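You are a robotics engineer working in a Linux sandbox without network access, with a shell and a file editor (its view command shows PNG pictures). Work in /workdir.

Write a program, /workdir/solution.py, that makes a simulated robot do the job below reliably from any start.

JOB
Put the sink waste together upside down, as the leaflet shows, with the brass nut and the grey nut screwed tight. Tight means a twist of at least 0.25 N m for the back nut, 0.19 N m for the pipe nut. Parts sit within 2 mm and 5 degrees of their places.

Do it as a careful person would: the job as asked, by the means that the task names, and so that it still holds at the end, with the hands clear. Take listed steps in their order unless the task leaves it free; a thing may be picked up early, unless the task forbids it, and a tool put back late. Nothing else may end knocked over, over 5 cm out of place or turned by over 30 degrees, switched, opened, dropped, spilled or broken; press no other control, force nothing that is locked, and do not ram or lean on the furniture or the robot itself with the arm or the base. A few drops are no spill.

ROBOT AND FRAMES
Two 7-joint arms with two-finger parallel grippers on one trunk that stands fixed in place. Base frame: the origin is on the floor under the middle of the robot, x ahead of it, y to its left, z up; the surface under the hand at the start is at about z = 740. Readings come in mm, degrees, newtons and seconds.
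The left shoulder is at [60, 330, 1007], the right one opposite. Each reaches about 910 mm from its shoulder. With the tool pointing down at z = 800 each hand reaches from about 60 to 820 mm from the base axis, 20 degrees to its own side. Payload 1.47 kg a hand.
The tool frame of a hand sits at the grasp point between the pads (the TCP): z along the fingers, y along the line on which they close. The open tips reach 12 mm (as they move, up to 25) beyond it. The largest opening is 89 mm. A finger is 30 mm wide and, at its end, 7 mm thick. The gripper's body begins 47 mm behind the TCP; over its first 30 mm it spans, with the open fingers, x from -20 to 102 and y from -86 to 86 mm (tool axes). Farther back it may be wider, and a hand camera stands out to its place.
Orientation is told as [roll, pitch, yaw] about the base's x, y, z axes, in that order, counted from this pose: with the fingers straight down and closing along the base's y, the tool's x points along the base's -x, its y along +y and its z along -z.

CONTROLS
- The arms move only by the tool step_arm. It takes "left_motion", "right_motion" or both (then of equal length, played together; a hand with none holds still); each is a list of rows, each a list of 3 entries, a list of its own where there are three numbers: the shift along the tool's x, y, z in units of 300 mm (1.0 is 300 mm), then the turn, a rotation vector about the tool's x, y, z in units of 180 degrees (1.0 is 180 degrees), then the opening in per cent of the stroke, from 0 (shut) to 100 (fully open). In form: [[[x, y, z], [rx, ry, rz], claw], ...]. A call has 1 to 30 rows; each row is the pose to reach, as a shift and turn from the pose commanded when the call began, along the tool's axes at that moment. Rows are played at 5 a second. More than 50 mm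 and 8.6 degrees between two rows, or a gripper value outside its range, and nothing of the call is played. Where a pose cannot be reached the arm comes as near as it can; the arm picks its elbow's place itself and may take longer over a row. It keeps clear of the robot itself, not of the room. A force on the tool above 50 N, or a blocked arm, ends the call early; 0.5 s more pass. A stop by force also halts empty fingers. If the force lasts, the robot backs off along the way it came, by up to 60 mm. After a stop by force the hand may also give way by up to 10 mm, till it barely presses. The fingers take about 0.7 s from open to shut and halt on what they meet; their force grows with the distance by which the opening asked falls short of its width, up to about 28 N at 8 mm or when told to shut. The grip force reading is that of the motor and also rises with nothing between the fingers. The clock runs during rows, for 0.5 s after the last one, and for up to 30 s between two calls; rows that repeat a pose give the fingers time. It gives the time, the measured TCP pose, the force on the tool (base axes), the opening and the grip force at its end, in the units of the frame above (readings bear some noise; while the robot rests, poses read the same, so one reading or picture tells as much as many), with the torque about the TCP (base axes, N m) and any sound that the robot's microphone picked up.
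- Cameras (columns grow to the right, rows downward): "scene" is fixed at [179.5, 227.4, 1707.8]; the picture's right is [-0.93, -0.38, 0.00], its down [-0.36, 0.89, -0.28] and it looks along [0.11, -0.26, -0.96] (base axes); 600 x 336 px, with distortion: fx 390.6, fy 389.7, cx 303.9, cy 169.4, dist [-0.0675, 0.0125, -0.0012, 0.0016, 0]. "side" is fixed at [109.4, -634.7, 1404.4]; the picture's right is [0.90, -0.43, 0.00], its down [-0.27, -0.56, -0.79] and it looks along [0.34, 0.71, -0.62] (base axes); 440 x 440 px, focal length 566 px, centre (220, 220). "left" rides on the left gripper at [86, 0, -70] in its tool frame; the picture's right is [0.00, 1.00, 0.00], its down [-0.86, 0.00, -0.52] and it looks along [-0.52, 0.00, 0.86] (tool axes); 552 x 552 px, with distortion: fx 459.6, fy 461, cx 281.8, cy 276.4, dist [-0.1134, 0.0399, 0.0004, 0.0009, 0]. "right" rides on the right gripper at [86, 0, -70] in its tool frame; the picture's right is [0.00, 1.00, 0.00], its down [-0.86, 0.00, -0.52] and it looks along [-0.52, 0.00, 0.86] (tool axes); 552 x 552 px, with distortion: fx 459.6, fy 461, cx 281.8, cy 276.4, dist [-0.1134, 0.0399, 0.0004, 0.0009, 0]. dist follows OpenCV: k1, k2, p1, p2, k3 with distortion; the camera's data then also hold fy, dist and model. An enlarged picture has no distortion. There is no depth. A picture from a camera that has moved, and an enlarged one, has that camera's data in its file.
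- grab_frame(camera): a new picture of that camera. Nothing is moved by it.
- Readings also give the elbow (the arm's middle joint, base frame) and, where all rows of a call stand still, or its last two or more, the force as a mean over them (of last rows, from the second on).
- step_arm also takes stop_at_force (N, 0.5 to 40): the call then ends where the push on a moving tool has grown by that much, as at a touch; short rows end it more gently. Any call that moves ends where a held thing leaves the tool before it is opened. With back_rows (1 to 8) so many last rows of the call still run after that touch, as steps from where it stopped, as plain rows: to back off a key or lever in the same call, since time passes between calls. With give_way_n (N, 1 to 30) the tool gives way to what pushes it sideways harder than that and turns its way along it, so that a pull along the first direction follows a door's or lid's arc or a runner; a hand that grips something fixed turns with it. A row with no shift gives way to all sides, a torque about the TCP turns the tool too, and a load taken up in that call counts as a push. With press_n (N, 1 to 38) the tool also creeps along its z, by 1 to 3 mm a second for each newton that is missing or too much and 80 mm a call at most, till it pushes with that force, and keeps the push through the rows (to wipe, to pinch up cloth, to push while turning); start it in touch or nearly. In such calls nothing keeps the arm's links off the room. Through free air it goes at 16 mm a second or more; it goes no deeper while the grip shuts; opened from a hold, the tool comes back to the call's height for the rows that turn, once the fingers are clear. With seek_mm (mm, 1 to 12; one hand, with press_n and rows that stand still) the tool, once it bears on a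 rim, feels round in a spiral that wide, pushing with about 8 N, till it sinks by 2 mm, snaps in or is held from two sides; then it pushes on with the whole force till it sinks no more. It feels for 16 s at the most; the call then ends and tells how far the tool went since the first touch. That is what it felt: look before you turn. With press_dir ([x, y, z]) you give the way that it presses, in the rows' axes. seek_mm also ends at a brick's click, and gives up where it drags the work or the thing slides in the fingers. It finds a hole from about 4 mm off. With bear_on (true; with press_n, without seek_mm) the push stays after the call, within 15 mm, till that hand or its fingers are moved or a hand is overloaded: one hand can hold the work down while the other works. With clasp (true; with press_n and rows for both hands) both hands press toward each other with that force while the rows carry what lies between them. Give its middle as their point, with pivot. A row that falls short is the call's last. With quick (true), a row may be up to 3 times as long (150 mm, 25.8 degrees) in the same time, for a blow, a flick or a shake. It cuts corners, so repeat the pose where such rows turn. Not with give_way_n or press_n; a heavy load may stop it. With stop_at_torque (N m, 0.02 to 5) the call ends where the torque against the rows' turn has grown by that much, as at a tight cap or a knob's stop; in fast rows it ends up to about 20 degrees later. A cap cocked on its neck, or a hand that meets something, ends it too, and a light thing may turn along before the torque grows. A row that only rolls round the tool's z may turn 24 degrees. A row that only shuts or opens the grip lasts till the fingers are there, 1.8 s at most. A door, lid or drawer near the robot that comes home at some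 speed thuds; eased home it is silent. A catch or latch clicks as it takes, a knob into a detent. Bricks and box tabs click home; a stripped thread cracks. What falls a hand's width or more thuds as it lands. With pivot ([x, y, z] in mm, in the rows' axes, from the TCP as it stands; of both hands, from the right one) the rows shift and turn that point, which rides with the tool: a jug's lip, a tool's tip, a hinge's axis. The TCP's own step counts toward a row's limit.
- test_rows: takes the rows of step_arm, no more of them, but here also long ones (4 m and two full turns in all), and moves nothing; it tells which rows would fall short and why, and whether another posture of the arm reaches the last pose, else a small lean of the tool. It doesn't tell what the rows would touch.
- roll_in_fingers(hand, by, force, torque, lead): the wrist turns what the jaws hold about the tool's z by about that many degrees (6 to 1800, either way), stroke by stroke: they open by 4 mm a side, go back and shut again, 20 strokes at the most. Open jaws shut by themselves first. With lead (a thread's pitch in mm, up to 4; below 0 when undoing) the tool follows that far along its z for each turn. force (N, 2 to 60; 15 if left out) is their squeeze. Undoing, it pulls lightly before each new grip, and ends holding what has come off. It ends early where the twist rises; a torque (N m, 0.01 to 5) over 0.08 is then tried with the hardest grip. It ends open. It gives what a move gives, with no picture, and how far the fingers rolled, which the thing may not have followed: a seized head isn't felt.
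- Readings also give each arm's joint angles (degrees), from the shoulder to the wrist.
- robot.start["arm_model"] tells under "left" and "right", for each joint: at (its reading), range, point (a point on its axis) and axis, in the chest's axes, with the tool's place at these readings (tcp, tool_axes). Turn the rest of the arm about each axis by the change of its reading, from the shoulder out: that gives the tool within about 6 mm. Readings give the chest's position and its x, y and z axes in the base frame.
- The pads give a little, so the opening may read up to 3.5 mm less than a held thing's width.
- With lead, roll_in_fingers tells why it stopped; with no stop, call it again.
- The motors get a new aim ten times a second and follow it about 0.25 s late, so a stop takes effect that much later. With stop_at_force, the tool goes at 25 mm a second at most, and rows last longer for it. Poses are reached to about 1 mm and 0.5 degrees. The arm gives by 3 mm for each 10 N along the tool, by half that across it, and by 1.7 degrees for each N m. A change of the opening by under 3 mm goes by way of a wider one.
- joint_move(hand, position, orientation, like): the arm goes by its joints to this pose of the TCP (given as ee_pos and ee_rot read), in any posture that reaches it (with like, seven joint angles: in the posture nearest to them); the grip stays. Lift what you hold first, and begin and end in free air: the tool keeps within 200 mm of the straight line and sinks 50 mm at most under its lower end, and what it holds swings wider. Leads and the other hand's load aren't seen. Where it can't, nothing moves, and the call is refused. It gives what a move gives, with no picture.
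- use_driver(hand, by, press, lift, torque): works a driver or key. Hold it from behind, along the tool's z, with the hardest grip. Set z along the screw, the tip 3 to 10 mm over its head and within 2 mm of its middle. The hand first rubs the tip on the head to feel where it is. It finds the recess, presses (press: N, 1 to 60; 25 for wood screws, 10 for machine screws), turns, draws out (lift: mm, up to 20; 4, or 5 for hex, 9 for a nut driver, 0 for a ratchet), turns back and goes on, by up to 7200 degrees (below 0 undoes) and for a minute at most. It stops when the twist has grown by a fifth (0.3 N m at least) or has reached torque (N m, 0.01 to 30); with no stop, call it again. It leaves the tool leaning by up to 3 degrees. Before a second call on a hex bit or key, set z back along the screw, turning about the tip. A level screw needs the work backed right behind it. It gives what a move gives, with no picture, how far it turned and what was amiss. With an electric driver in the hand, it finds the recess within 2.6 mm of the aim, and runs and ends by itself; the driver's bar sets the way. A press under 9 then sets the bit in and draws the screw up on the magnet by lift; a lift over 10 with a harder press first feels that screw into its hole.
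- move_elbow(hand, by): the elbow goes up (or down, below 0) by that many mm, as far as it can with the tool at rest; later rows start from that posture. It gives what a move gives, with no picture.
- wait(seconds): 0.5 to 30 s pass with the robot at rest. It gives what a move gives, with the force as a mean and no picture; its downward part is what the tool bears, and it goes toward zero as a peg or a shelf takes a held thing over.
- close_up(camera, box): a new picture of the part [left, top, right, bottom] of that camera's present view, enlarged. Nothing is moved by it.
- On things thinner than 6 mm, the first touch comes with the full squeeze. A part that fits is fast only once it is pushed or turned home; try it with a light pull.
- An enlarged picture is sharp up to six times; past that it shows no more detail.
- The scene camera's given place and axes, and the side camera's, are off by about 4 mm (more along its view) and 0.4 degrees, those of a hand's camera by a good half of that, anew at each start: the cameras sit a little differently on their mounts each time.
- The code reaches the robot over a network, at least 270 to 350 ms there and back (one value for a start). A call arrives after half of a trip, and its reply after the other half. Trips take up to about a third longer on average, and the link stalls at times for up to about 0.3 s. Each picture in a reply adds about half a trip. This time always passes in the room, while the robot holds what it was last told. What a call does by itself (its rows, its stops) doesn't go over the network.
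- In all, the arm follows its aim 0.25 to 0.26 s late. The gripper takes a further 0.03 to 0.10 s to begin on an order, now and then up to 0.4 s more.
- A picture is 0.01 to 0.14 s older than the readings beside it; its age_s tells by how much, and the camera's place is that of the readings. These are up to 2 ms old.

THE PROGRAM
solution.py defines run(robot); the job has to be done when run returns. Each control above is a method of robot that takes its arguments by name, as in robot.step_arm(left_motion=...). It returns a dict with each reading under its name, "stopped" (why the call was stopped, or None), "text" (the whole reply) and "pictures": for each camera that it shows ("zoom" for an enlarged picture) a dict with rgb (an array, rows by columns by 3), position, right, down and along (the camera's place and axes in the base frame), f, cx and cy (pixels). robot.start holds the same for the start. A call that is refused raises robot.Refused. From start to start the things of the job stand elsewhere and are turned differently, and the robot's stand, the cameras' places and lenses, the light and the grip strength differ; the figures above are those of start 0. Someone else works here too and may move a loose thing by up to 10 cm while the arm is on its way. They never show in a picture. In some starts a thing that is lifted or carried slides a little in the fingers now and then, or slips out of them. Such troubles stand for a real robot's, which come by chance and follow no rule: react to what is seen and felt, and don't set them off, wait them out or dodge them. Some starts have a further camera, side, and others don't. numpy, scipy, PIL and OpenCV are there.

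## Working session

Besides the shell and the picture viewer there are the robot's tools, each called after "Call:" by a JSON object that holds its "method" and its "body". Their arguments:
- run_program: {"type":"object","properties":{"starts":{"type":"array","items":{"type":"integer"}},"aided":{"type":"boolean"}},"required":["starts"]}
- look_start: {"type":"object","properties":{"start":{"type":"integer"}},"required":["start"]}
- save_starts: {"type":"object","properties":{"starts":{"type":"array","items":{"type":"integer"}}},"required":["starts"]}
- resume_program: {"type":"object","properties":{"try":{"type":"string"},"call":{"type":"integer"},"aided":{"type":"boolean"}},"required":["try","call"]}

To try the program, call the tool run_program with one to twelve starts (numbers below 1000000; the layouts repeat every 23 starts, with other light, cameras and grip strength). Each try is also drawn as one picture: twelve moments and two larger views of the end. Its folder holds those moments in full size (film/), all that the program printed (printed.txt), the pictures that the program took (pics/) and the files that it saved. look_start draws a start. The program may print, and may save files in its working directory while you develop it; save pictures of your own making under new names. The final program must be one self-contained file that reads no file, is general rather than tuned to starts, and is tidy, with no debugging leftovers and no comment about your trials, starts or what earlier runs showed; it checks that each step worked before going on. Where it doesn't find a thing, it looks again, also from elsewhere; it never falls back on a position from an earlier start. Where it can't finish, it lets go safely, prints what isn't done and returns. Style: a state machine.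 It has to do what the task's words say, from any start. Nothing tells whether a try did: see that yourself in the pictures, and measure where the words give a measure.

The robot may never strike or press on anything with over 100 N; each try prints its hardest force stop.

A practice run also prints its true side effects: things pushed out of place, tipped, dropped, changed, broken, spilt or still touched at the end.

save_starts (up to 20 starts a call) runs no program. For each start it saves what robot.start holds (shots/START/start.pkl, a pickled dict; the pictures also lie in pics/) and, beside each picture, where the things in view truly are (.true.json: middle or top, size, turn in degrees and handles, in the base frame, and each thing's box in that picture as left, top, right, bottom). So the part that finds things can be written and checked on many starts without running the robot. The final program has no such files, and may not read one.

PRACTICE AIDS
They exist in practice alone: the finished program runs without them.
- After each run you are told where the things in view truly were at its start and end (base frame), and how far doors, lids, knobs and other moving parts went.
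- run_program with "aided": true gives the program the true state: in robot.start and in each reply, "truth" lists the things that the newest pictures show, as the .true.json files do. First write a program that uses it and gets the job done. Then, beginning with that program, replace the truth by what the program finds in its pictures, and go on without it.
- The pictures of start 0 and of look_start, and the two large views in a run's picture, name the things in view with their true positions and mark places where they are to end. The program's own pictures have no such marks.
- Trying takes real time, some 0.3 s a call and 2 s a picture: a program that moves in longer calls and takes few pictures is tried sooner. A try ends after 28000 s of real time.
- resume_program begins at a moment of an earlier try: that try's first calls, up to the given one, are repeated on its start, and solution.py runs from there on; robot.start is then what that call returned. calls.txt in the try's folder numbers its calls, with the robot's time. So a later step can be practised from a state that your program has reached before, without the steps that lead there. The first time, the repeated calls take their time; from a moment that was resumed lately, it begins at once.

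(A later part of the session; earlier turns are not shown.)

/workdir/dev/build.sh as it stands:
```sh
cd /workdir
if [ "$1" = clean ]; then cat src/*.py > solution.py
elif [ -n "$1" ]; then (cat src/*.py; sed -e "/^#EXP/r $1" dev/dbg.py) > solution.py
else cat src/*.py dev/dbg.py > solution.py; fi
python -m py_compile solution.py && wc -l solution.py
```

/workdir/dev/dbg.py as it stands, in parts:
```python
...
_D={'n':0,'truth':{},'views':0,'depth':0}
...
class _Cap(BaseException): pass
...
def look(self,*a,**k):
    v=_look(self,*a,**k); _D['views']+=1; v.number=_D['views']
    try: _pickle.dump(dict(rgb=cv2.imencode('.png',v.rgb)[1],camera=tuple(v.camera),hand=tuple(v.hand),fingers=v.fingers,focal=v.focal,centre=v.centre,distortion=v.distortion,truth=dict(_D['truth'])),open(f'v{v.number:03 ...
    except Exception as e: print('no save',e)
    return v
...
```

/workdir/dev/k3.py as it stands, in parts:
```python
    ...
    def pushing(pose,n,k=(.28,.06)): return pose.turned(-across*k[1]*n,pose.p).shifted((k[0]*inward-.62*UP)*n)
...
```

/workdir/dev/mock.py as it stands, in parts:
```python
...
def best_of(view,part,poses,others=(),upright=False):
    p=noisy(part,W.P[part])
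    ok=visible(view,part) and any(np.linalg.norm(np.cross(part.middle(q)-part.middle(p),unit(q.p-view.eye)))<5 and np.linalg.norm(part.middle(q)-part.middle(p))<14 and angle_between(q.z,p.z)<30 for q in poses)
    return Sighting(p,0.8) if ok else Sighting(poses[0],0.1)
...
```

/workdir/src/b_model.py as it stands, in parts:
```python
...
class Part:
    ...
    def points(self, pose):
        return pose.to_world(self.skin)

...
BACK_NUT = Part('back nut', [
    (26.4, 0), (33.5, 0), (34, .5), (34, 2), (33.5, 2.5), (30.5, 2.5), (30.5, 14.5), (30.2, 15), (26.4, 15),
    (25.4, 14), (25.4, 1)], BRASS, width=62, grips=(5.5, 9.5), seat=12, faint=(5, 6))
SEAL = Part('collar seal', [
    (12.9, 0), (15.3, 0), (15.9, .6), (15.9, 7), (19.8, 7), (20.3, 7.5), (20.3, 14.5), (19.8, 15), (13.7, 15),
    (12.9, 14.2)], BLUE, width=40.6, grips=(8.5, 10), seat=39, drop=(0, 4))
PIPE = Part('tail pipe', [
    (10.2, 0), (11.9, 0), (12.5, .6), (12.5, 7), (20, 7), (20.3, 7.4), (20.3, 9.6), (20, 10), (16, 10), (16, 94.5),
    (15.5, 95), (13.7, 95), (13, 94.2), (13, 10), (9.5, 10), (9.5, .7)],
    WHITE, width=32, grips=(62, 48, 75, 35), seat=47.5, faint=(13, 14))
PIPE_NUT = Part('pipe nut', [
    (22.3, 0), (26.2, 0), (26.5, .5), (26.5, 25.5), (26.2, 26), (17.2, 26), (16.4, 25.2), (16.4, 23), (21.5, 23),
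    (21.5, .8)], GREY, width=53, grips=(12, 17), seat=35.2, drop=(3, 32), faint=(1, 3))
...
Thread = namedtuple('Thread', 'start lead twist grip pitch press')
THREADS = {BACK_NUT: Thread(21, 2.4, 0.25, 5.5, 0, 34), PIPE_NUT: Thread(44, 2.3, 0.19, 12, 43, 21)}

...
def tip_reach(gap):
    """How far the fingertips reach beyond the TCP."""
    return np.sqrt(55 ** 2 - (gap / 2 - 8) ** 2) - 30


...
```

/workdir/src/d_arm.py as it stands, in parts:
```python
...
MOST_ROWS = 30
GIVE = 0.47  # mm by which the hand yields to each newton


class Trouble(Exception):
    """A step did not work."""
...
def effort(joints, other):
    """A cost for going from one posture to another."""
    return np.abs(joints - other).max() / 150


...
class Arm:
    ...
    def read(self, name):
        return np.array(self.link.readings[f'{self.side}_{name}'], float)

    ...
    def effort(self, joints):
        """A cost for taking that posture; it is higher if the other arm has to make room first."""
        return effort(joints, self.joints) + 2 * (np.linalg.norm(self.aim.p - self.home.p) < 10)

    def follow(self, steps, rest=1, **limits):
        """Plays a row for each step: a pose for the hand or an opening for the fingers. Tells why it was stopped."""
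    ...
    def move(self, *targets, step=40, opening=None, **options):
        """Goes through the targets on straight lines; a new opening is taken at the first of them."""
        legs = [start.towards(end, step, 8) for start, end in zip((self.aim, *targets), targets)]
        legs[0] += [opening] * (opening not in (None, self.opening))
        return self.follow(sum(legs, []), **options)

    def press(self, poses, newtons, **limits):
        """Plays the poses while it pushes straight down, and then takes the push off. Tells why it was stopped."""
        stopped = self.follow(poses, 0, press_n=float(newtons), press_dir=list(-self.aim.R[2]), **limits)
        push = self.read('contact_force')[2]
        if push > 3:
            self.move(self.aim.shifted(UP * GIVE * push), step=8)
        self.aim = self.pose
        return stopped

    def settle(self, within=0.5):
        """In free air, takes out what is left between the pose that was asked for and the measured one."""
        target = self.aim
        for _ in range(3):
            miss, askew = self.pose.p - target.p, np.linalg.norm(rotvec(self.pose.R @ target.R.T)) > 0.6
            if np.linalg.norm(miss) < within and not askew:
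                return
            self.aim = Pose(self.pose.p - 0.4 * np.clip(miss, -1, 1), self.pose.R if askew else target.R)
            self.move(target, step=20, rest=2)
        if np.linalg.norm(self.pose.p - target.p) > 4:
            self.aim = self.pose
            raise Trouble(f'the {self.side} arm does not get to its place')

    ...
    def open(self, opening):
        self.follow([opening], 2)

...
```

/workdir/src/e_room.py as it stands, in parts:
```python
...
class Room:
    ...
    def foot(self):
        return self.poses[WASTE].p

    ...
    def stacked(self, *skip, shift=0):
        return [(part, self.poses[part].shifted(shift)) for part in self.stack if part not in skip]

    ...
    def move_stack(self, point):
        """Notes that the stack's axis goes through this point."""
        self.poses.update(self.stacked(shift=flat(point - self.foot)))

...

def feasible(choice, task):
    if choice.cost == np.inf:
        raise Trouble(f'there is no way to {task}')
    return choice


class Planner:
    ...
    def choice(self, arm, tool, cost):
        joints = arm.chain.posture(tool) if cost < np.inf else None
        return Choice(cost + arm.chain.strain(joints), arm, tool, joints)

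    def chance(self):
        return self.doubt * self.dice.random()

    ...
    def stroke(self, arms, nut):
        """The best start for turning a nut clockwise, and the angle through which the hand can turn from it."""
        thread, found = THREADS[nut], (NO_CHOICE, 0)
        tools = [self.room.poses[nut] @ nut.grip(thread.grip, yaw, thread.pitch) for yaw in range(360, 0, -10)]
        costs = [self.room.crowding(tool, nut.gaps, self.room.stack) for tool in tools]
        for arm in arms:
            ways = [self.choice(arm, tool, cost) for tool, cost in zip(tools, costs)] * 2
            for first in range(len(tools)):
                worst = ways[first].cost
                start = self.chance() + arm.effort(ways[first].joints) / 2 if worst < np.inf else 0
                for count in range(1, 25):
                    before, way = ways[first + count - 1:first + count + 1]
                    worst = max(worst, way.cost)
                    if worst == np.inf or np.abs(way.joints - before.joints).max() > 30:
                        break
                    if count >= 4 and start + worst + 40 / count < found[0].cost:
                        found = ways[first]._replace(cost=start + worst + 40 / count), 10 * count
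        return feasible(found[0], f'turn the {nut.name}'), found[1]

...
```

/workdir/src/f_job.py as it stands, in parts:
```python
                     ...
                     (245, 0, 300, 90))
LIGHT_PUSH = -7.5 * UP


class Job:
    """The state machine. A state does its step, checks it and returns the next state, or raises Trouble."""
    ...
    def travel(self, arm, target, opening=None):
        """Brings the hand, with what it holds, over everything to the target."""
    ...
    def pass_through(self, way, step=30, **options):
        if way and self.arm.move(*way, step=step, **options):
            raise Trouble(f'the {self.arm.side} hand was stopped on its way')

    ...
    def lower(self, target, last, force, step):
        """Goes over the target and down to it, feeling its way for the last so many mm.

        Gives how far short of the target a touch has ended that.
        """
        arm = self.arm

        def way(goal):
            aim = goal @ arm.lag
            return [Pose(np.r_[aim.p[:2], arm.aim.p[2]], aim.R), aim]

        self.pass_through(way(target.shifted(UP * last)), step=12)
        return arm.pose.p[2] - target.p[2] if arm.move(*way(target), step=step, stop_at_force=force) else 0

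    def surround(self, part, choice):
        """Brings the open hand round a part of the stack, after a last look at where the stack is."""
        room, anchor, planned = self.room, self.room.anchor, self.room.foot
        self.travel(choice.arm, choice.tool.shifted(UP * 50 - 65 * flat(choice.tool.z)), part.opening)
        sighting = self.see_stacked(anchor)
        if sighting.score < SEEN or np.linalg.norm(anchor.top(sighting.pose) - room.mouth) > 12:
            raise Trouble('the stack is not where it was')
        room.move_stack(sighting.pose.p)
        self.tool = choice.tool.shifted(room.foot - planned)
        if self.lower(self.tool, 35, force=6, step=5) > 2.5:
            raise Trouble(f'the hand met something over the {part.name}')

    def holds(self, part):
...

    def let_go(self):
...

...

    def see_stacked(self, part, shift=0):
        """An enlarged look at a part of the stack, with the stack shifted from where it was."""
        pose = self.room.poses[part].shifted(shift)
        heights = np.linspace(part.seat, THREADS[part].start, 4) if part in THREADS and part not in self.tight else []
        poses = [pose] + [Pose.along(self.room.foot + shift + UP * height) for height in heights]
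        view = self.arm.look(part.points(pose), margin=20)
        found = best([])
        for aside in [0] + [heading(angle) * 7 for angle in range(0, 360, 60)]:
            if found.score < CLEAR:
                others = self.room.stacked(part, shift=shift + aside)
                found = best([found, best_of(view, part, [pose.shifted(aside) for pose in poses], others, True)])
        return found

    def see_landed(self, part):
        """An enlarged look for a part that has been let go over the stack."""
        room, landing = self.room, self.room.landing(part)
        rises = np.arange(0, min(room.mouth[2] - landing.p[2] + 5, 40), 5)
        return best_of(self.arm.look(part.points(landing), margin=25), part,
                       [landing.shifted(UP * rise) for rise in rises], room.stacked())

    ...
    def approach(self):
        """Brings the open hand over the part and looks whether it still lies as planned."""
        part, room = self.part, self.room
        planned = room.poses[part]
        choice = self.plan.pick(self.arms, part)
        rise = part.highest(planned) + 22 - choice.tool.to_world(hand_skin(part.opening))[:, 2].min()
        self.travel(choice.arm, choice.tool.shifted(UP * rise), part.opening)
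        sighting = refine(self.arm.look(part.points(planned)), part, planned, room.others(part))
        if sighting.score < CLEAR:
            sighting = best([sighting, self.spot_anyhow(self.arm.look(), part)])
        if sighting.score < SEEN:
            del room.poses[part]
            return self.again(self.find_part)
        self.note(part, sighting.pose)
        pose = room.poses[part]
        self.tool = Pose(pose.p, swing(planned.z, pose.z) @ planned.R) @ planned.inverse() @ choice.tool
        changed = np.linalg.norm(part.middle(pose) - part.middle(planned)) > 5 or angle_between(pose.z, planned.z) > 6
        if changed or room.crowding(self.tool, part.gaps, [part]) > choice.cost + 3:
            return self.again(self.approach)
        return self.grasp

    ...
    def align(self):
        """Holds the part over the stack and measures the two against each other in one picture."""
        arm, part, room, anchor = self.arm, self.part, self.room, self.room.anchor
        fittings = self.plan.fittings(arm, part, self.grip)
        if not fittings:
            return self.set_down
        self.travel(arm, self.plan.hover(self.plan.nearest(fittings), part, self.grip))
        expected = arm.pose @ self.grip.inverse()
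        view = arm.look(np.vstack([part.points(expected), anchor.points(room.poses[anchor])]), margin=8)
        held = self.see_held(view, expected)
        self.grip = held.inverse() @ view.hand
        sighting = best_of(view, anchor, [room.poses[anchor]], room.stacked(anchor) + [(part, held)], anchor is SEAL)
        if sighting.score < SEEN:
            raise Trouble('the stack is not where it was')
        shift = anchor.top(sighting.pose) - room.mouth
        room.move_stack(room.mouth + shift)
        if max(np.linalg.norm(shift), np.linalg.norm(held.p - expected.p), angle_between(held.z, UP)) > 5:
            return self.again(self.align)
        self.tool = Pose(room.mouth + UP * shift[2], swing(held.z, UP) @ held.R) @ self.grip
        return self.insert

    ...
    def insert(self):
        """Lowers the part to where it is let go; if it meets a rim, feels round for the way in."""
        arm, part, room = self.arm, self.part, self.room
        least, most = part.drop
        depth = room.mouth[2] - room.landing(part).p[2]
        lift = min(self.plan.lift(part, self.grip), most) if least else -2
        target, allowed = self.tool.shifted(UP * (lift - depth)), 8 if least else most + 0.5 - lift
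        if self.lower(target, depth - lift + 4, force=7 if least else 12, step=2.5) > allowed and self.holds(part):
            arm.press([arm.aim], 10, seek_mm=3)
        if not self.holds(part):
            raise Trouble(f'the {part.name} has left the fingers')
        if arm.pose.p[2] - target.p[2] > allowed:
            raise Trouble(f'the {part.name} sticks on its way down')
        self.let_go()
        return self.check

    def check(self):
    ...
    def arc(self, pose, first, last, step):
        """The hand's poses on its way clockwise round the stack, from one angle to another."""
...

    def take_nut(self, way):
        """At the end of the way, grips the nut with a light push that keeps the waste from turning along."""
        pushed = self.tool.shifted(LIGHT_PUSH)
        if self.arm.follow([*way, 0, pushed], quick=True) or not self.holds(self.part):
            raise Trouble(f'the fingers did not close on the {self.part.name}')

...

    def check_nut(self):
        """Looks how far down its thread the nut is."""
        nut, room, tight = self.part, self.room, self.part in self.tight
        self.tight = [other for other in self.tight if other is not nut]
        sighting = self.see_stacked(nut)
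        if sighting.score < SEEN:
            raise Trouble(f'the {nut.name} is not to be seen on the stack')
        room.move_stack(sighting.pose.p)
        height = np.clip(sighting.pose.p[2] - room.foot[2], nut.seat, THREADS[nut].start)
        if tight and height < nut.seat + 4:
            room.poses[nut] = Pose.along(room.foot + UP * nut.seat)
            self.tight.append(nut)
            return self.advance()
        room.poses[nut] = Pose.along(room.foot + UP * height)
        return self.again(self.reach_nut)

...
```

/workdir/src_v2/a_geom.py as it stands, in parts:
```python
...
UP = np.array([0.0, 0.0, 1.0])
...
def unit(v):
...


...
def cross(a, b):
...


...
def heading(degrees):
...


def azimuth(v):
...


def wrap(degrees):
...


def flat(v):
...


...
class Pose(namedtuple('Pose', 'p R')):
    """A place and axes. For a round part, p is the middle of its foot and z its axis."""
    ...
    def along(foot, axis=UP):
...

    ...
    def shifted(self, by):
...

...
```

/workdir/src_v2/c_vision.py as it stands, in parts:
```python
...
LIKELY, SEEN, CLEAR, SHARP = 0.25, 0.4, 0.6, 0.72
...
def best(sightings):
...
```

View /workdir/view/a.png

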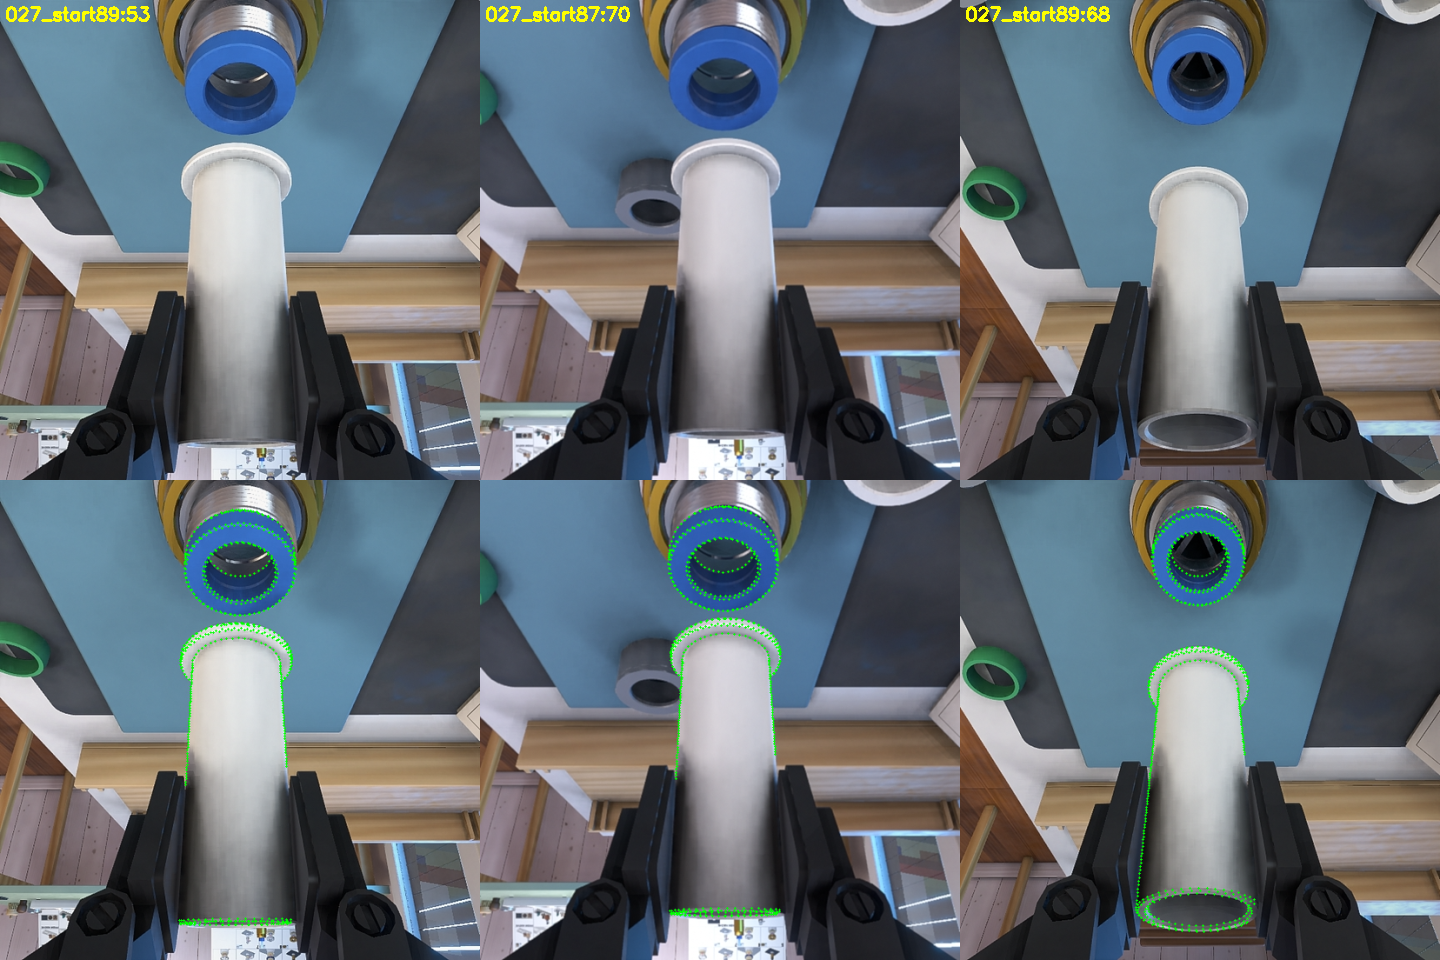

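```bash
cd /workdir; mkdir -p src_v3; cp src/*.py src_v3/; python - <<'E'
import re
def sub(f,a,b):
    s=open(f).read(); assert s.count(a)==1,(f,a,s.count(a)); open(f,'w').write(s.replace(a,b))
f='src/d_arm.py'
sub(f,"GIVE = 0.47  # mm by which the hand yields to each newton\n","")
s=open(f).read(); i=s.index("    def press(self"); j=s.index("    def settle(")
s=s[:i]+'''    def pushing(self, pose, newtons):
        """What to ask for so that the hand, held fast in a pose, pushes straight down: the arm yields aslant."""
        inward = unit(flat(self.chain.shoulder - pose.p))
        return pose.turned(cross(inward, UP) * 0.05 * newtons, pose.p).shifted((0.28 * inward - 0.6 * UP) * newtons)

    def relax(self):
        """Takes off the force with which the hand pushes on something."""
        self.move(self.pose, step=10)

    def seek(self):
        """Feels round for the way down past a rim."""
        self.follow([self.aim], 0, press_n=10, press_dir=list(-self.aim.R[2]), seek_mm=3)
        self.aim = self.pushing(self.pose, max(self.read('contact_force')[2], 0))
        self.relax()

'''+s[j:]
open(f,'w').write(s)
f='src/f_job.py'
sub(f,"LIGHT_PUSH = -7.5 * UP\n","LIGHT_PUSH = 13\n")
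sub(f,'''        return arm.pose.p[2] - target.p[2] if arm.move(*way(target), step=step, stop_at_force=force) else 0
''','''        stopped = arm.move(*way(target), step=step, stop_at_force=force)
        if not stopped and arm.pose.p[2] - target.p[2] < 2.5:
            return 0
        if not stopped:
            arm.relax()
        return arm.pose.p[2] - target.p[2]
''')
sub(f,'''        self.travel(choice.arm, choice.tool.shifted(UP * 50 - 65 * flat(choice.tool.z)), part.opening)
''','''        self.travel(choice.arm, drawn_back(choice.tool), part.opening)
''')
s=open(f).read(); i=s.index("    def see_stacked("); j=s.index("    def see_landed(")
s=s[:i]+'''    def see_stacked(self, part, shift=0, view=None, held=()):
        """A close look at a part of the stack, with the stack shifted from where it was."""
        pose = self.room.poses[part].shifted(shift)
        heights = np.linspace(part.seat, THREADS[part].start, 4) if part in THREADS and part not in self.tight else []
        poses = [pose] + [Pose.along(self.room.foot + shift + UP * height) for height in heights]
        view, found = view or self.arm.look(part.points(pose), margin=20), best([])
        for aside in [0] + [heading(angle) * 7 for angle in range(0, 360, 60)]:
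            if found.score < CLEAR:
                others = [*self.room.stacked(part, shift=shift + aside), *held]
                sighting = best_of(view, part, [pose.shifted(aside) for pose in poses], others, True)
                if sighting.pose and min(abs(sighting.pose.p[2] - pose.p[2]) for pose in poses) < 3.5:
                    found = best([found, sighting])
        return found

'''+s[j:]
open(f,'w').write(s)
sub(f,"        sighting = best_of(view, anchor, [room.poses[anchor]], room.stacked(anchor) + [(part, held)], anchor is SEAL)\n",
"        sighting = self.see_stacked(anchor, view=view, held=[(part, held)])\n")
sub(f,'''        if sighting.score < SEEN:
            raise Trouble(f'the {part.name} is not to be seen in the fingers')
''','''        if sighting.score < SEEN:
            raise Trouble(f'the {part.name} is not to be seen in the fingers')
        if part is PIPE:
            unswung = best_of(view, part, [expected], upright=True)
            sighting = unswung if unswung.score > sighting.score - 0.05 else sighting
''')
sub(f,'''        if self.lower(target, depth - lift + 4, force=7 if least else 12, step=2.5) > allowed and self.holds(part):
            arm.press([arm.aim], 10, seek_mm=3)
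''','''        force = 7 if least else 12
        short = self.lower(target, depth - lift + 4, force, step=2.5)
        if short > allowed:
            short = self.lower(arm.pose.shifted(-UP * short), short + 1, force, step=2.5)
        if short > allowed and self.holds(part):
            arm.seek()
''')
sub(f,'''            raise Trouble(f'the {part.name} sticks on its way down')
        self.let_go()
''','''            raise Trouble(f'the {part.name} sticks on its way down')
        room.move_stack(room.foot + arm.pose.p - target.p)
        self.let_go()
''')
s=open(f).read(); i=s.index("    def take_nut("); j=s.index("    def check_nut(")
s=s[:i]+'''    def turned(self):
        """How far the hand has turned clockwise since the start of the stroke."""
        return (azimuth(self.tool.R[:, 1]) - azimuth(self.arm.pose.R[:, 1]) + 30) % 360 - 30

    def take_nut(self, way):
        """At the end of the way, grips the nut with a light push that keeps the waste from turning along."""
        if self.arm.follow([*way, 0, self.arm.pushing(self.tool, LIGHT_PUSH)], quick=True) or not self.holds(self.part):
            raise Trouble(f'the fingers did not close on the {self.part.name}')

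    def turn_nut(self, angle, step, push, torque):
        """Turns the hand clockwise while it pushes down; tells whether the twist grew to that torque."""
        poses = [self.arm.pushing(pose, push) for pose in self.arc(self.tool, 0, angle, step)]
        return 'torque' in self.arm.follow(poses, 0, stop_at_torque=torque)

    def swing_back(self):
        """Lets go of the nut, notes how far it has gone down, and takes it anew at the start of the stroke."""
        arm, nut, room, turned = self.arm, self.part, self.room, self.turned()
        sunk = UP * min(THREADS[nut].lead * turned / 360, room.poses[nut].p[2] - room.foot[2] - nut.seat)
        room.poses[nut], self.tool = room.poses[nut].shifted(-sunk), self.tool.shifted(-sunk)
        end = self.tool.turned(-UP * turned, room.foot)
        end = end.shifted(UP * (arm.pose.p[2] - end.p[2]))
        self.take_nut([end, end, nut.opening, *self.arc(self.tool, turned, 0, 16), self.tool, self.tool])

    def screw(self):
        """Runs the nut down, stroke by stroke, until the wrist has felt its seat twice running."""
        nut, room, stops = self.part, self.room, []
        turns = (room.poses[nut].p[2] - room.foot[2] - nut.seat) / THREADS[nut].lead + 1.5
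        while stops[-2:] != [True, True] and stops.count(False) * self.sweep < turns * 360:
            stops.append(self.turn_nut(self.sweep, 8.3, LIGHT_PUSH, 0.1))
            self.swing_back()
        return self.tighten

    def twist(self, angle, factor):
        """Presses the stack on the board and turns the nut slowly; tells whether it stood so many times its twist."""
        arm, thread = self.arm, THREADS[self.part]
        for _ in range(2):
            self.pass_through([arm.pushing(self.tool, thread.press)], step=8)
            self.tool = self.tool.shifted(UP * (arm.pose.p[2] - self.tool.p[2]))
        stood = self.turn_nut(angle, 3, thread.press, factor * thread.twist)
        self.tool = self.tool.turned(-UP * self.turned(), self.room.foot)
        self.pass_through([self.tool], step=10)
        return stood

    def tighten(self):
        """Turns the nut till the pressed waste slips along, and then tries whether it stands its twist."""
        self.twist(min(self.sweep - 15, 30), 2)
        if self.twist(15, 1.25):
            self.tight.append(self.part)
        self.arm.open(self.part.opening)
        return self.check

'''+s[j:]
open(f,'w').write(s)
f='src/e_room.py'
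sub(f,'''def feasible(choice, task):''','''def drawn_back(tool):
    """Where a hand waits and looks before it goes round a part of the stack."""
    return tool.shifted(UP * 50 - 65 * flat(tool.z))


def feasible(choice, task):''')
sub(f,'''                start = self.chance() + arm.effort(ways[first].joints) / 2 if worst < np.inf else 0
''','''                waiting = self.choice(arm, drawn_back(tools[first]), 0 if worst < np.inf else worst)
                start = waiting.cost + self.chance() + arm.effort(waiting.joints) / 2 if waiting.cost < np.inf else np.inf
''')
sub('src/b_model.py',"Thread(21, 2.4, 0.25, 5.5, 0, 34)","Thread(21, 2.4, 0.25, 5.5, 0, 38)")
E
cat > dev/exp.py <<'E'
def _rel(job,tag):
    job.link.robot.grab_frame(camera=job.arm.side); T=_D['truth']; n=T.get(job.part.name); w=T.get('sink waste')
    print('    REL',tag,job.part.name,n and (n['yaw'],n['centre']),w and w['yaw'],T.get('tail pipe',{}).get('yaw'),'rel',n and w and wrap(w['yaw']-n['yaw']),flush=True)
_twist=Job.twist
def _tw(self,angle,factor):
    if factor>1.4: _rel(self,'start')
    r=_twist(self,angle,factor); _rel(self,f'factor {factor} reached {r}'); return r
Job.twist=_tw
_tighten=Job.tighten
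def _ti(self):
    if self.part is BACK_NUT: return _tighten(self)
    arm=self.arm; THREADS[PIPE_NUT]=THREADS[PIPE_NUT]._replace(press=36)
    axes=self.tool.R; gap=37
    top=Pose(self.room.foot+UP*(PIPE_NUT.seat+PIPE_NUT.height)-axes@[-15,0,tip_reach(gap)],axes)
    _rel(self,'before')
    arm.follow([self.tool,self.tool,PIPE_NUT.opening,top.shifted(UP*6),top.shifted(UP*6),gap],2)
    arm.settle(); arm.look()
    print('    SHORT',self.lower(top.shifted(-UP*5),8,5,2)); arm.look()
    top=top.shifted(UP*(arm.pose.p[2]-top.p[2]))
    for angle,factor in ((20,1.3),(20,1.6),(20,1.9),(20,2.2),(20,4)):
        self.tool=top; self.twist(angle,factor)
        arm.move(self.tool.shifted(UP*3),*self.arc(top.shifted(UP*3),self.turned() if 0 else (azimuth(top.R[:,1])-azimuth(arm.pose.R[:,1])+30)%360-30,0,8),top)
    arm.look(); arm.move(arm.aim.shifted(UP*5)); arm.open(70); raise _Cap()
Job.tighten=_ti
E
sed -i "s/print('\\\\n'\*40); print('END t'/print(' '*2500); print('END t'/" dev/dbg.py; tail -2 dev/dbg.py; sh dev/build.sh dev/exp.py; python dev/lint.py | head; python dev/lay.py | head -30
```

```text
    print(' '*2500); print('END t',job.link.readings['t'],'stack',len(job.room.stack),'tight',len(job.tight))

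1743 solution.py
UNDEFINED self in top
UNDEFINED pose in top
unused globals ['run']
unknown attributes ['R', '_replace', 'p', 'pitch', 'press', 'score']
unused attributes ['__getattr__', '__init__', '__matmul__', 'g', 'way']
long lines [223, 522, 1015, 1017, 1031, 1046, 1081, 1334, 1665, 1672, 1678, 1688, 1689, 1697, 1699, 1716, 1735]
 0 W[380 -10] L[287  -2]y-1 |back   45,  97|coll -144, 175|tail   -7,-170|pipe   99, -16|trap -133,-173|cone  -59, 103
 1 W[530 -60] L[0 0]y0 |back   45,  97|coll -131, 201|tail -141,-220|pipe -132,  38|trap   19,-102|cone -112, -64 t15
 2 W[380 -10] L[300   1]y10 |back   45,  97|coll -109, -85 t21|tail  149,   1 t93|pipe -107,  41 t15|trap  -21,-138|cone -142,-200
 3 W[ 580 -110] L[274   8]y1 |back   45,  97|coll -107,  72 t25|tail  -89,-189|pipe -113, -31 t13|trap   90,  -1|cone  115,-192 t14
 4 W[380 -10] L[280 -36]y-5 |back   45,  97|coll  -97, -39|tail   84, -44|pipe -118,-166 t11|trap   88,-192|cone  -29,-152
 5 W[380 -10] L[263 -31]y2 |back    0,  95|coll  -84,  16|tail -151, -99|pipe  104, -87 t18|trap   36,-175|cone -111,-188 t16
 6 W[380  40] L[285   0]y8 |back -118,  15 t9|coll   53, 100|tail  144, -71 t93|pipe  -75,-113|trap   13,-197|cone  -70,-217
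 7 W[430  40] L[266 -23]y-3 |back  105,  53 t13|coll  -86,  85|tail -162, -90 t94|pipe -122,-162 t10|trap   92,-203|cone    3,-119
 8 W[530 -60] L[276  -7]y2 |back   94,  13|coll -120, -35|tail -138,-196|pipe -134,  80|trap   85,-103|cone -125,-122
 9 W[380 -10] L[295  -2]y-13 |back  -87, -37|coll  -78,  93|tail  -16,-133|pipe -105,-161 t17|trap   74,-212|cone  -16,-200
10 W[430 -10] L[268 -21]y-2 |back   79,-105|coll  105,  64 t29|tail -154,-154 t94|pipe   78,-223|trap   -5,-193|cone -108,  23 t17
11 W[430  40] L[287 -16]y6 |back   45,  97|coll -124, -28|tail   -6,-171|pipe  -73, 103|trap -141,-133|cone  104,-207 t22
12 W[380 -10] L[284   8]y4 |back   45,  97|coll  -50, 100|tail  -34,-182|pipe -111,-204 t14|trap   86, -18|cone  -90,  30
13 W[380 -10] L[272  -6]y-7 |back   45,  97|coll -140,  48|tail   -8,-101|pipe  -83, -57|trap -135,-197|cone  -12,-170
14 W[430  40] L[273  -4]y3 |back   45,  97|coll -141,  22|tail -146, -52|pipe  -26, -87|trap   69,-142|cone -138,-160
15 W[380 -10] L[256 -19]y0 |back -116,  63 t10|coll -150, 227|tail   98, -69|pipe -143,-222|trap   79,-156|cone -112, -63 t15
16 W[430 -10] L[296 -27]y-7 |back   45,  97|coll  113, -99 t17|tail  -92,-210|pipe  -93,-113|trap   79,-194|cone -135, -35
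17 W[380  90] L[255 -20]y4 |back   45,  97|coll   82,   1|tail -121,-172|pipe -138,  14|trap  -21, -88|cone   21,-216
18 W[530 -60] L[0 0]y0 |back   45,  97|coll -134,  98|tail   84,-160|pipe  -16,-179|trap   96, -26|cone -111, -97 t15
19 W[430  90] L[283 -34]y-5 |back   61,  92|coll  -72,  24|tail   97,-185|pipe -106, -69 t17|trap  -36,  92|cone -141,-196
20 W[530 -60] L[0 0]y0 |back   45,  97|coll  -83, -60|tail   77,-168|pipe  -97,  30|trap  108,  19 t15|cone -142,-126
21 W[480 -10] L[275 -26]y4 |back   98, -10|coll   87,  65|tail   13,-113|pipe  -92,-178|trap   57,-203|cone -114,  73 t14
22 W[430  40] L[274  -9]y-7 |back -110,  67 t11|coll  116,  76|tail -152, -22 t93|pipe  -84,-177|trap   24,-215|cone   99, -29
{"name": "leaflet", "centre": [680.0, -9.0, 873.0], "size": [420.0, 193.0, 265.0], "yaw": -80.0, "tilt": 0, "foot_top_z": [740.0, 1005.0], "box": [-10, 233, 282, 570]}
{"name": "tail pipe", "centre": [529.0, -9.0, 758.0], "size": [41.0, 41.0, 95.0], "yaw": -109.0, "tilt": 93, "foot_top_z": [731.0, 786.0], "box": [-10, 162, 47, 276]}
dict_keys(['rubber washer', 'fibre washer', 'collar seal', 'tail pipe', 'trap nut', 'cone seal', 'back nut', 'pipe nut', 'teal cloth', 'sink waste', 'parts board', 'leaflet', 'orange towel', 'linen tray', 'divider'])
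```

```bash
cd /workdir; python - <<'E'
f='src/d_arm.py'; s=open(f).read()
s=s.replace("self.aim = self.pushing(self.pose, max(self.read('contact_force')[2], 0))","self.aim = self.pose.shifted(-UP * 0.5 * self.read('contact_force')[2])")
open(f,'w').write(s)
E
sh dev/build.sh dev/exp.py
```

```text
1743 solution.py
```

Call:
{"method": "run_program", "body": {"starts": [83,89], "aided": true}}

```text
start 83: the program ran to its end; ended at 757 s after 300 calls; force stops 0; side effects: none; picture: runs/032_start83/film.png
truly, at the start (base frame, mm): rubber washer middle [480.0, 225.0, 758.0], turned -90.0 degrees; fibre washer middle [385.0, 225.0, 758.0], turned -90.0 degrees; collar seal middle [289.0, 62.0, 747.0], turned -91.0 degrees; tail pipe middle [284.0, -12.0, 787.0], turned 87.0 degrees; trap nut middle [499.0, -102.0, 758.0], turned 69.0 degrees; cone seal middle [292.0, -119.0, 747.0], turned 86.0 degrees; back nut middle [475.0, 137.0, 755.0], turned -90.0 degrees; pipe nut middle [404.0, -47.0, 761.0], turned -64.0 degrees; teal cloth middle [433.0, 384.0, 758.0]; sink waste middle [430.0, 40.0, 771.0], turned -90.0 degrees; parts board middle [430.0, 40.0, 748.0], turned -90.0 degrees; linen tray middle [530.0, -340.0, 763.0], turned -90.0 degrees
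truly, at the end (base frame, mm): rubber washer middle [432.0, 43.0, 753.0], turned 76.0 degrees; fibre washer middle [432.0, 43.0, 758.0], turned 136.0 degrees; collar seal middle [431.0, 42.0, 794.0], turned -172.0 degrees; tail pipe middle [432.0, 42.0, 843.0], turned 20.0 degrees; trap nut middle [499.0, -101.0, 758.0], turned 69.0 degrees; cone seal middle [292.0, -119.0, 747.0], turned 86.0 degrees; back nut middle [431.0, 42.0, 767.0], turned 85.0 degrees; pipe nut middle [431.0, 42.0, 796.0], turned -127.0 degrees; sink waste middle [431.0, 42.0, 771.0], turned 122.0 degrees; parts board middle [430.0, 41.0, 748.0], turned -90.0 degrees; leaflet middle [703.0, 36.0, 873.0], turned -87.0 degrees; teal cloth middle [433.0, 384.0, 758.0]; linen tray middle [530.0, -340.0, 763.0], turned -90.0 degrees; orange towel middle [674.0, 396.0, 760.0]
                                                                                                                                                                                                                                                                                                                                                                                                                                                                                                                                                                                                                                                                                                                                                                                                                                                                                                                                                                                                                                                                                                                                                                                                                                                                                                                                                                                                                                                                                                                                                                                                  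                                                                                                                                                                                                                                                                                                                                                                                                                                                                                                                                                                                                                                                                                                                                                                                                                                                                                                                                                                     
END t 757.0 stack 7 tight 1

start 89: the program ran to its end; ended at 1002 s after 430 calls; force stops 0; side effects: none; picture: runs/032_start89/film.png
truly, at the start (base frame, mm): rubber washer middle [580.0, 125.0, 758.0], turned -90.0 degrees; fibre washer middle [485.0, 125.0, 758.0], turned -90.0 degrees; collar seal middle [447.0, -120.0, 755.0], turned -140.0 degrees; tail pipe middle [607.0, -228.0, 795.0], turned -126.0 degrees; trap nut middle [638.0, -41.0, 756.0], turned -5.0 degrees; cone seal middle [388.0, -186.0, 747.0], turned 176.0 degrees; back nut middle [575.0, 37.0, 755.0], turned -90.0 degrees; pipe nut middle [433.0, -30.0, 761.0], turned -153.0 degrees; sink waste middle [530.0, -60.0, 771.0], turned -90.0 degrees; parts board middle [530.0, -60.0, 748.0], turned -90.0 degrees; teal cloth middle [533.0,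 284.0, 758.0]; linen tray middle [630.0, -440.0, 763.0], turned -90.0 degrees; leaflet middle [828.0, -67.0, 873.0], turned -93.0 degrees; divider middle [540.0, -600.0, 774.0], turned 0.0 degrees; orange towel middle [774.0, 296.0, 760.0]
truly, at the end (base frame, mm): rubber washer middle [530.0, -64.0, 753.0], turned -15.0 degrees; fibre washer middle [529.0, -64.0, 758.0], turned -31.0 degrees; collar seal middle [530.0, -64.0, 794.0], turned 171.0 degrees; tail pipe middle [530.0, -64.0, 843.0], turned -146.0 degrees; trap nut middle [639.0, -41.0, 756.0], turned -5.0 degrees; cone seal middle [388.0, -186.0, 747.0], turned 176.0 degrees; back nut middle [531.0, -64.0, 767.0], turned -6.0 degrees; pipe nut middle [531.0, -64.0, 796.0], turned 175.0 degrees; sink waste middle [531.0, -64.0, 771.0], turned 17.0 degrees; parts board middle [530.0, -60.0, 748.0], turned -90.0 degrees; leaflet middle [828.0, -67.0, 873.0], turned -93.0 degrees; teal cloth middle [533.0, 284.0, 758.0]; linen tray middle [630.0, -440.0, 763.0], turned -90.0 degrees; orange towel middle [774.0, 296.0, 760.0]
                                                                                                                                                                                                                                                                                                                                                                                                                                                                                                                                                                                                                                                                                                                                                                                                                                                                                                                                                                                                                                                                                                                                                                                                                                                                                                                                        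                                                                                                                                                                                                                                                                                                                                                                                                                                                                                                                                                                                                                                                                                                                                                                                                                                                                                                                                                                                                                                                                                                                                                                                                                              
END t 1001.7 stack 7 tight 1
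```

```bash
cd /workdir; for s in 83 89; do echo == $s; grep -E "^STATE (reach|tighten|approach)|Setback|REL|SHORT" runs/032_start$s/printed.txt | cut -c1-120; done; awk '/STATE tighten pipe/{f=1} f' runs/032_start83/printed.txt | sed -E "s/ q \[[^]]*\]//" | cut -c1-170 | head -42
```

```text
== 83
STATE approach rubber washer t156.0 cpu67
STATE approach fibre washer t191.8 cpu71
STATE approach back nut t231.3 cpu74
STATE reach_nut back nut t262.9 cpu78
STATE tighten back nut t358.5 cpu80
    REL start back nut (-121.0, [431.0, 41.0, 767.0]) -92.0 87.0 rel 29.0
    REL factor 2 reached False back nut (-147.0, [431.0, 41.0, 767.0]) -112.0 87.0 rel 35.0
    REL factor 1.25 reached False back nut (-161.0, [431.0, 41.0, 768.0]) -125.0 87.0 rel 36.0
STATE reach_nut back nut t383.8 cpu81
STATE tighten back nut t406.2 cpu82
    REL start back nut (-169.0, [431.0, 42.0, 767.0]) -133.0 87.0 rel 36.0
    REL factor 2 reached False back nut (162.0, [431.0, 42.0, 768.0]) -161.0 87.0 rel 37.0
    REL factor 1.25 reached True back nut (162.0, [431.0, 42.0, 767.0]) -161.0 87.0 rel 37.0
STATE approach collar seal t429.0 cpu83
STATE approach tail pipe t461.1 cpu87
STATE approach pipe nut t492.1 cpu93
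STATE reach_nut pipe nut t532.2 cpu98
    REL before pipe nut (-110.0, [433.0, 41.0, 796.0]) 129.0 30.0 rel -121.0
    SHORT 5.766222437592887
    REL factor 1.3 reached True pipe nut (-121.0, [433.0, 41.0, 796.0]) 127.0 29.0 rel -112.0
    REL start pipe nut (-121.0, [433.0, 41.0, 796.0]) 127.0 29.0 rel -112.0
    REL factor 1.6 reached True pipe nut (-123.0, [432.0, 41.0, 796.0]) 126.0 27.0 rel -111.0
    REL start pipe nut (-123.0, [432.0, 41.0, 796.0]) 126.0 27.0 rel -111.0
    REL factor 1.9 reached True pipe nut (-123.0, [432.0, 41.0, 796.0]) 125.0 26.0 rel -112.0
    REL start pipe nut (-123.0, [432.0, 41.0, 796.0]) 125.0 26.0 rel -112.0
    REL factor 2.2 reached True pipe nut (-123.0, [432.0, 41.0, 796.0]) 125.0 25.0 rel -112.0
    REL start pipe nut (-123.0, [432.0, 41.0, 796.0]) 125.0 25.0 rel -112.0
    REL factor 4 reached False pipe nut (-125.0, [431.0, 41.0, 796.0]) 123.0 23.0 rel -112.0
== 89
STATE approach rubber washer t137.8 cpu52
STATE approach fibre washer t172.3 cpu55
STATE approach back nut t204.5 cpu58
STATE reach_nut back nut t238.0 cpu62
STATE tighten back nut t343.8 cpu63
    REL start back nut (-116.0, [531.0, -59.0, 767.0]) -102.0 -126.0 rel 14.0
    REL factor 2 reached False back nut (-146.0, [532.0, -58.0, 767.0]) -127.0 -126.0 rel 19.0
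    REL factor 1.25 reached False back nut (-161.0, [532.0, -59.0, 767.0]) -141.0 -126.0 rel 20.0
STATE reach_nut back nut t366.7 cpu64
STATE tighten back nut t391.8 cpu65
    REL start back nut (118.0, [533.0, -59.0, 767.0]) 138.0 -126.0 rel 20.0
    REL factor 2 reached False back nut (92.0, [533.0, -59.0, 767.0]) 113.0 -126.0 rel 21.0
    REL factor 1.25 reached False back nut (77.0, [532.0, -59.0, 767.0]) 99.0 -126.0 rel 22.0
STATE reach_nut back nut t415.2 cpu66
STATE tighten back nut t436.7 cpu67
    REL start back nut (78.0, [533.0, -60.0, 767.0]) 100.0 -126.0 rel 22.0
    REL factor 2 reached False back nut (51.0, [532.0, -60.0, 768.0]) 73.0 -126.0 rel 22.0
    REL factor 1.25 reached False back nut (37.0, [532.0, -60.0, 767.0]) 59.0 -126.0 rel 22.0
STATE reach_nut back nut t457.9 cpu68
STATE tighten back nut t486.1 cpu69
    REL start back nut (-99.0, [533.0, -61.0, 767.0]) -77.0 -126.0 rel 22.0
    REL factor 2 reached False back nut (-128.0, [533.0, -61.0, 767.0]) -106.0 -126.0 rel 22.0
    REL factor 1.25 reached False back nut (-143.0, [532.0, -61.0, 767.0]) -121.0 -126.0 rel 22.0
STATE reach_nut back nut t509.6 cpu70
STATE tighten back nut t530.4 cpu71
    REL start back nut (-146.0, [533.0, -61.0, 767.0]) -124.0 -126.0 rel 22.0
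    REL factor 2 reached False back nut (-174.0, [534.0, -61.0, 767.0]) -151.0 -126.0 rel 23.0
    REL factor 1.25 reached False back nut (171.0, [533.0, -62.0, 767.0]) -166.0 -126.0 rel 23.0
STATE reach_nut back nut t552.1 cpu72
STATE tighten back nut t573.6 cpu73
    REL start back nut (165.0, [534.0, -62.0, 767.0]) -173.0 -126.0 rel 22.0
    REL factor 2 reached False back nut (137.0, [533.0, -62.0, 767.0]) 159.0 -126.0 rel 22.0
    REL factor 1.25 reached False back nut (122.0, [533.0, -63.0, 767.0]) 145.0 -126.0 rel 23.0
Setback: the work on the back nut does not get on
STATE reach_nut back nut t603.4 cpu75
STATE tighten back nut t626.0 cpu77
    REL start back nut (87.0, [535.0, -63.0, 767.0]) 109.0 -126.0 rel 22.0
    REL factor 2 reached False back nut (60.0, [535.0, -62.0, 767.0]) 83.0 -126.0 rel 23.0
    REL factor 1.25 reached True back nut (55.0, [534.0, -62.0, 767.0]) 78.0 -126.0 rel 23.0
STATE approach collar seal t648.1 cpu77
STATE approach tail pipe t676.8 cpu81
Setback: the stack is not where it was
Setback: the stack is not where it was
STATE approach pipe nut t734.4 cpu99
STATE reach_nut pipe nut t774.5 cpu103
    REL before pipe nut (-172.0, [532.0, -64.0, 796.0]) 18.0 -141.0 rel -170.0
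    SHORT 5.836232357991321
    REL factor 1.3 reached True pipe nut (-177.0, [531.0, -64.0, 796.0]) 18.0 -141.0 rel -165.0
    REL start pipe nut (-177.0, [531.0, -64.0, 796.0]) 18.0 -141.0 rel -165.0
    REL factor 1.6 reached True pipe nut (-179.0, [531.0, -64.0, 796.0]) 18.0 -141.0 rel -163.0
    REL start pipe nut (-179.0, [531.0, -64.0, 796.0]) 18.0 -141.0 rel -163.0
    REL factor 1.9 reached True pipe nut (176.0, [531.0, -64.0, 796.0]) 17.0 -142.0 rel -159.0
    REL start pipe nut (176.0, [531.0, -64.0, 796.0]) 17.0 -142.0 rel -159.0
Setback: the right hand was stopped on its way
STATE reach_nut pipe nut t984.5 cpu107
```

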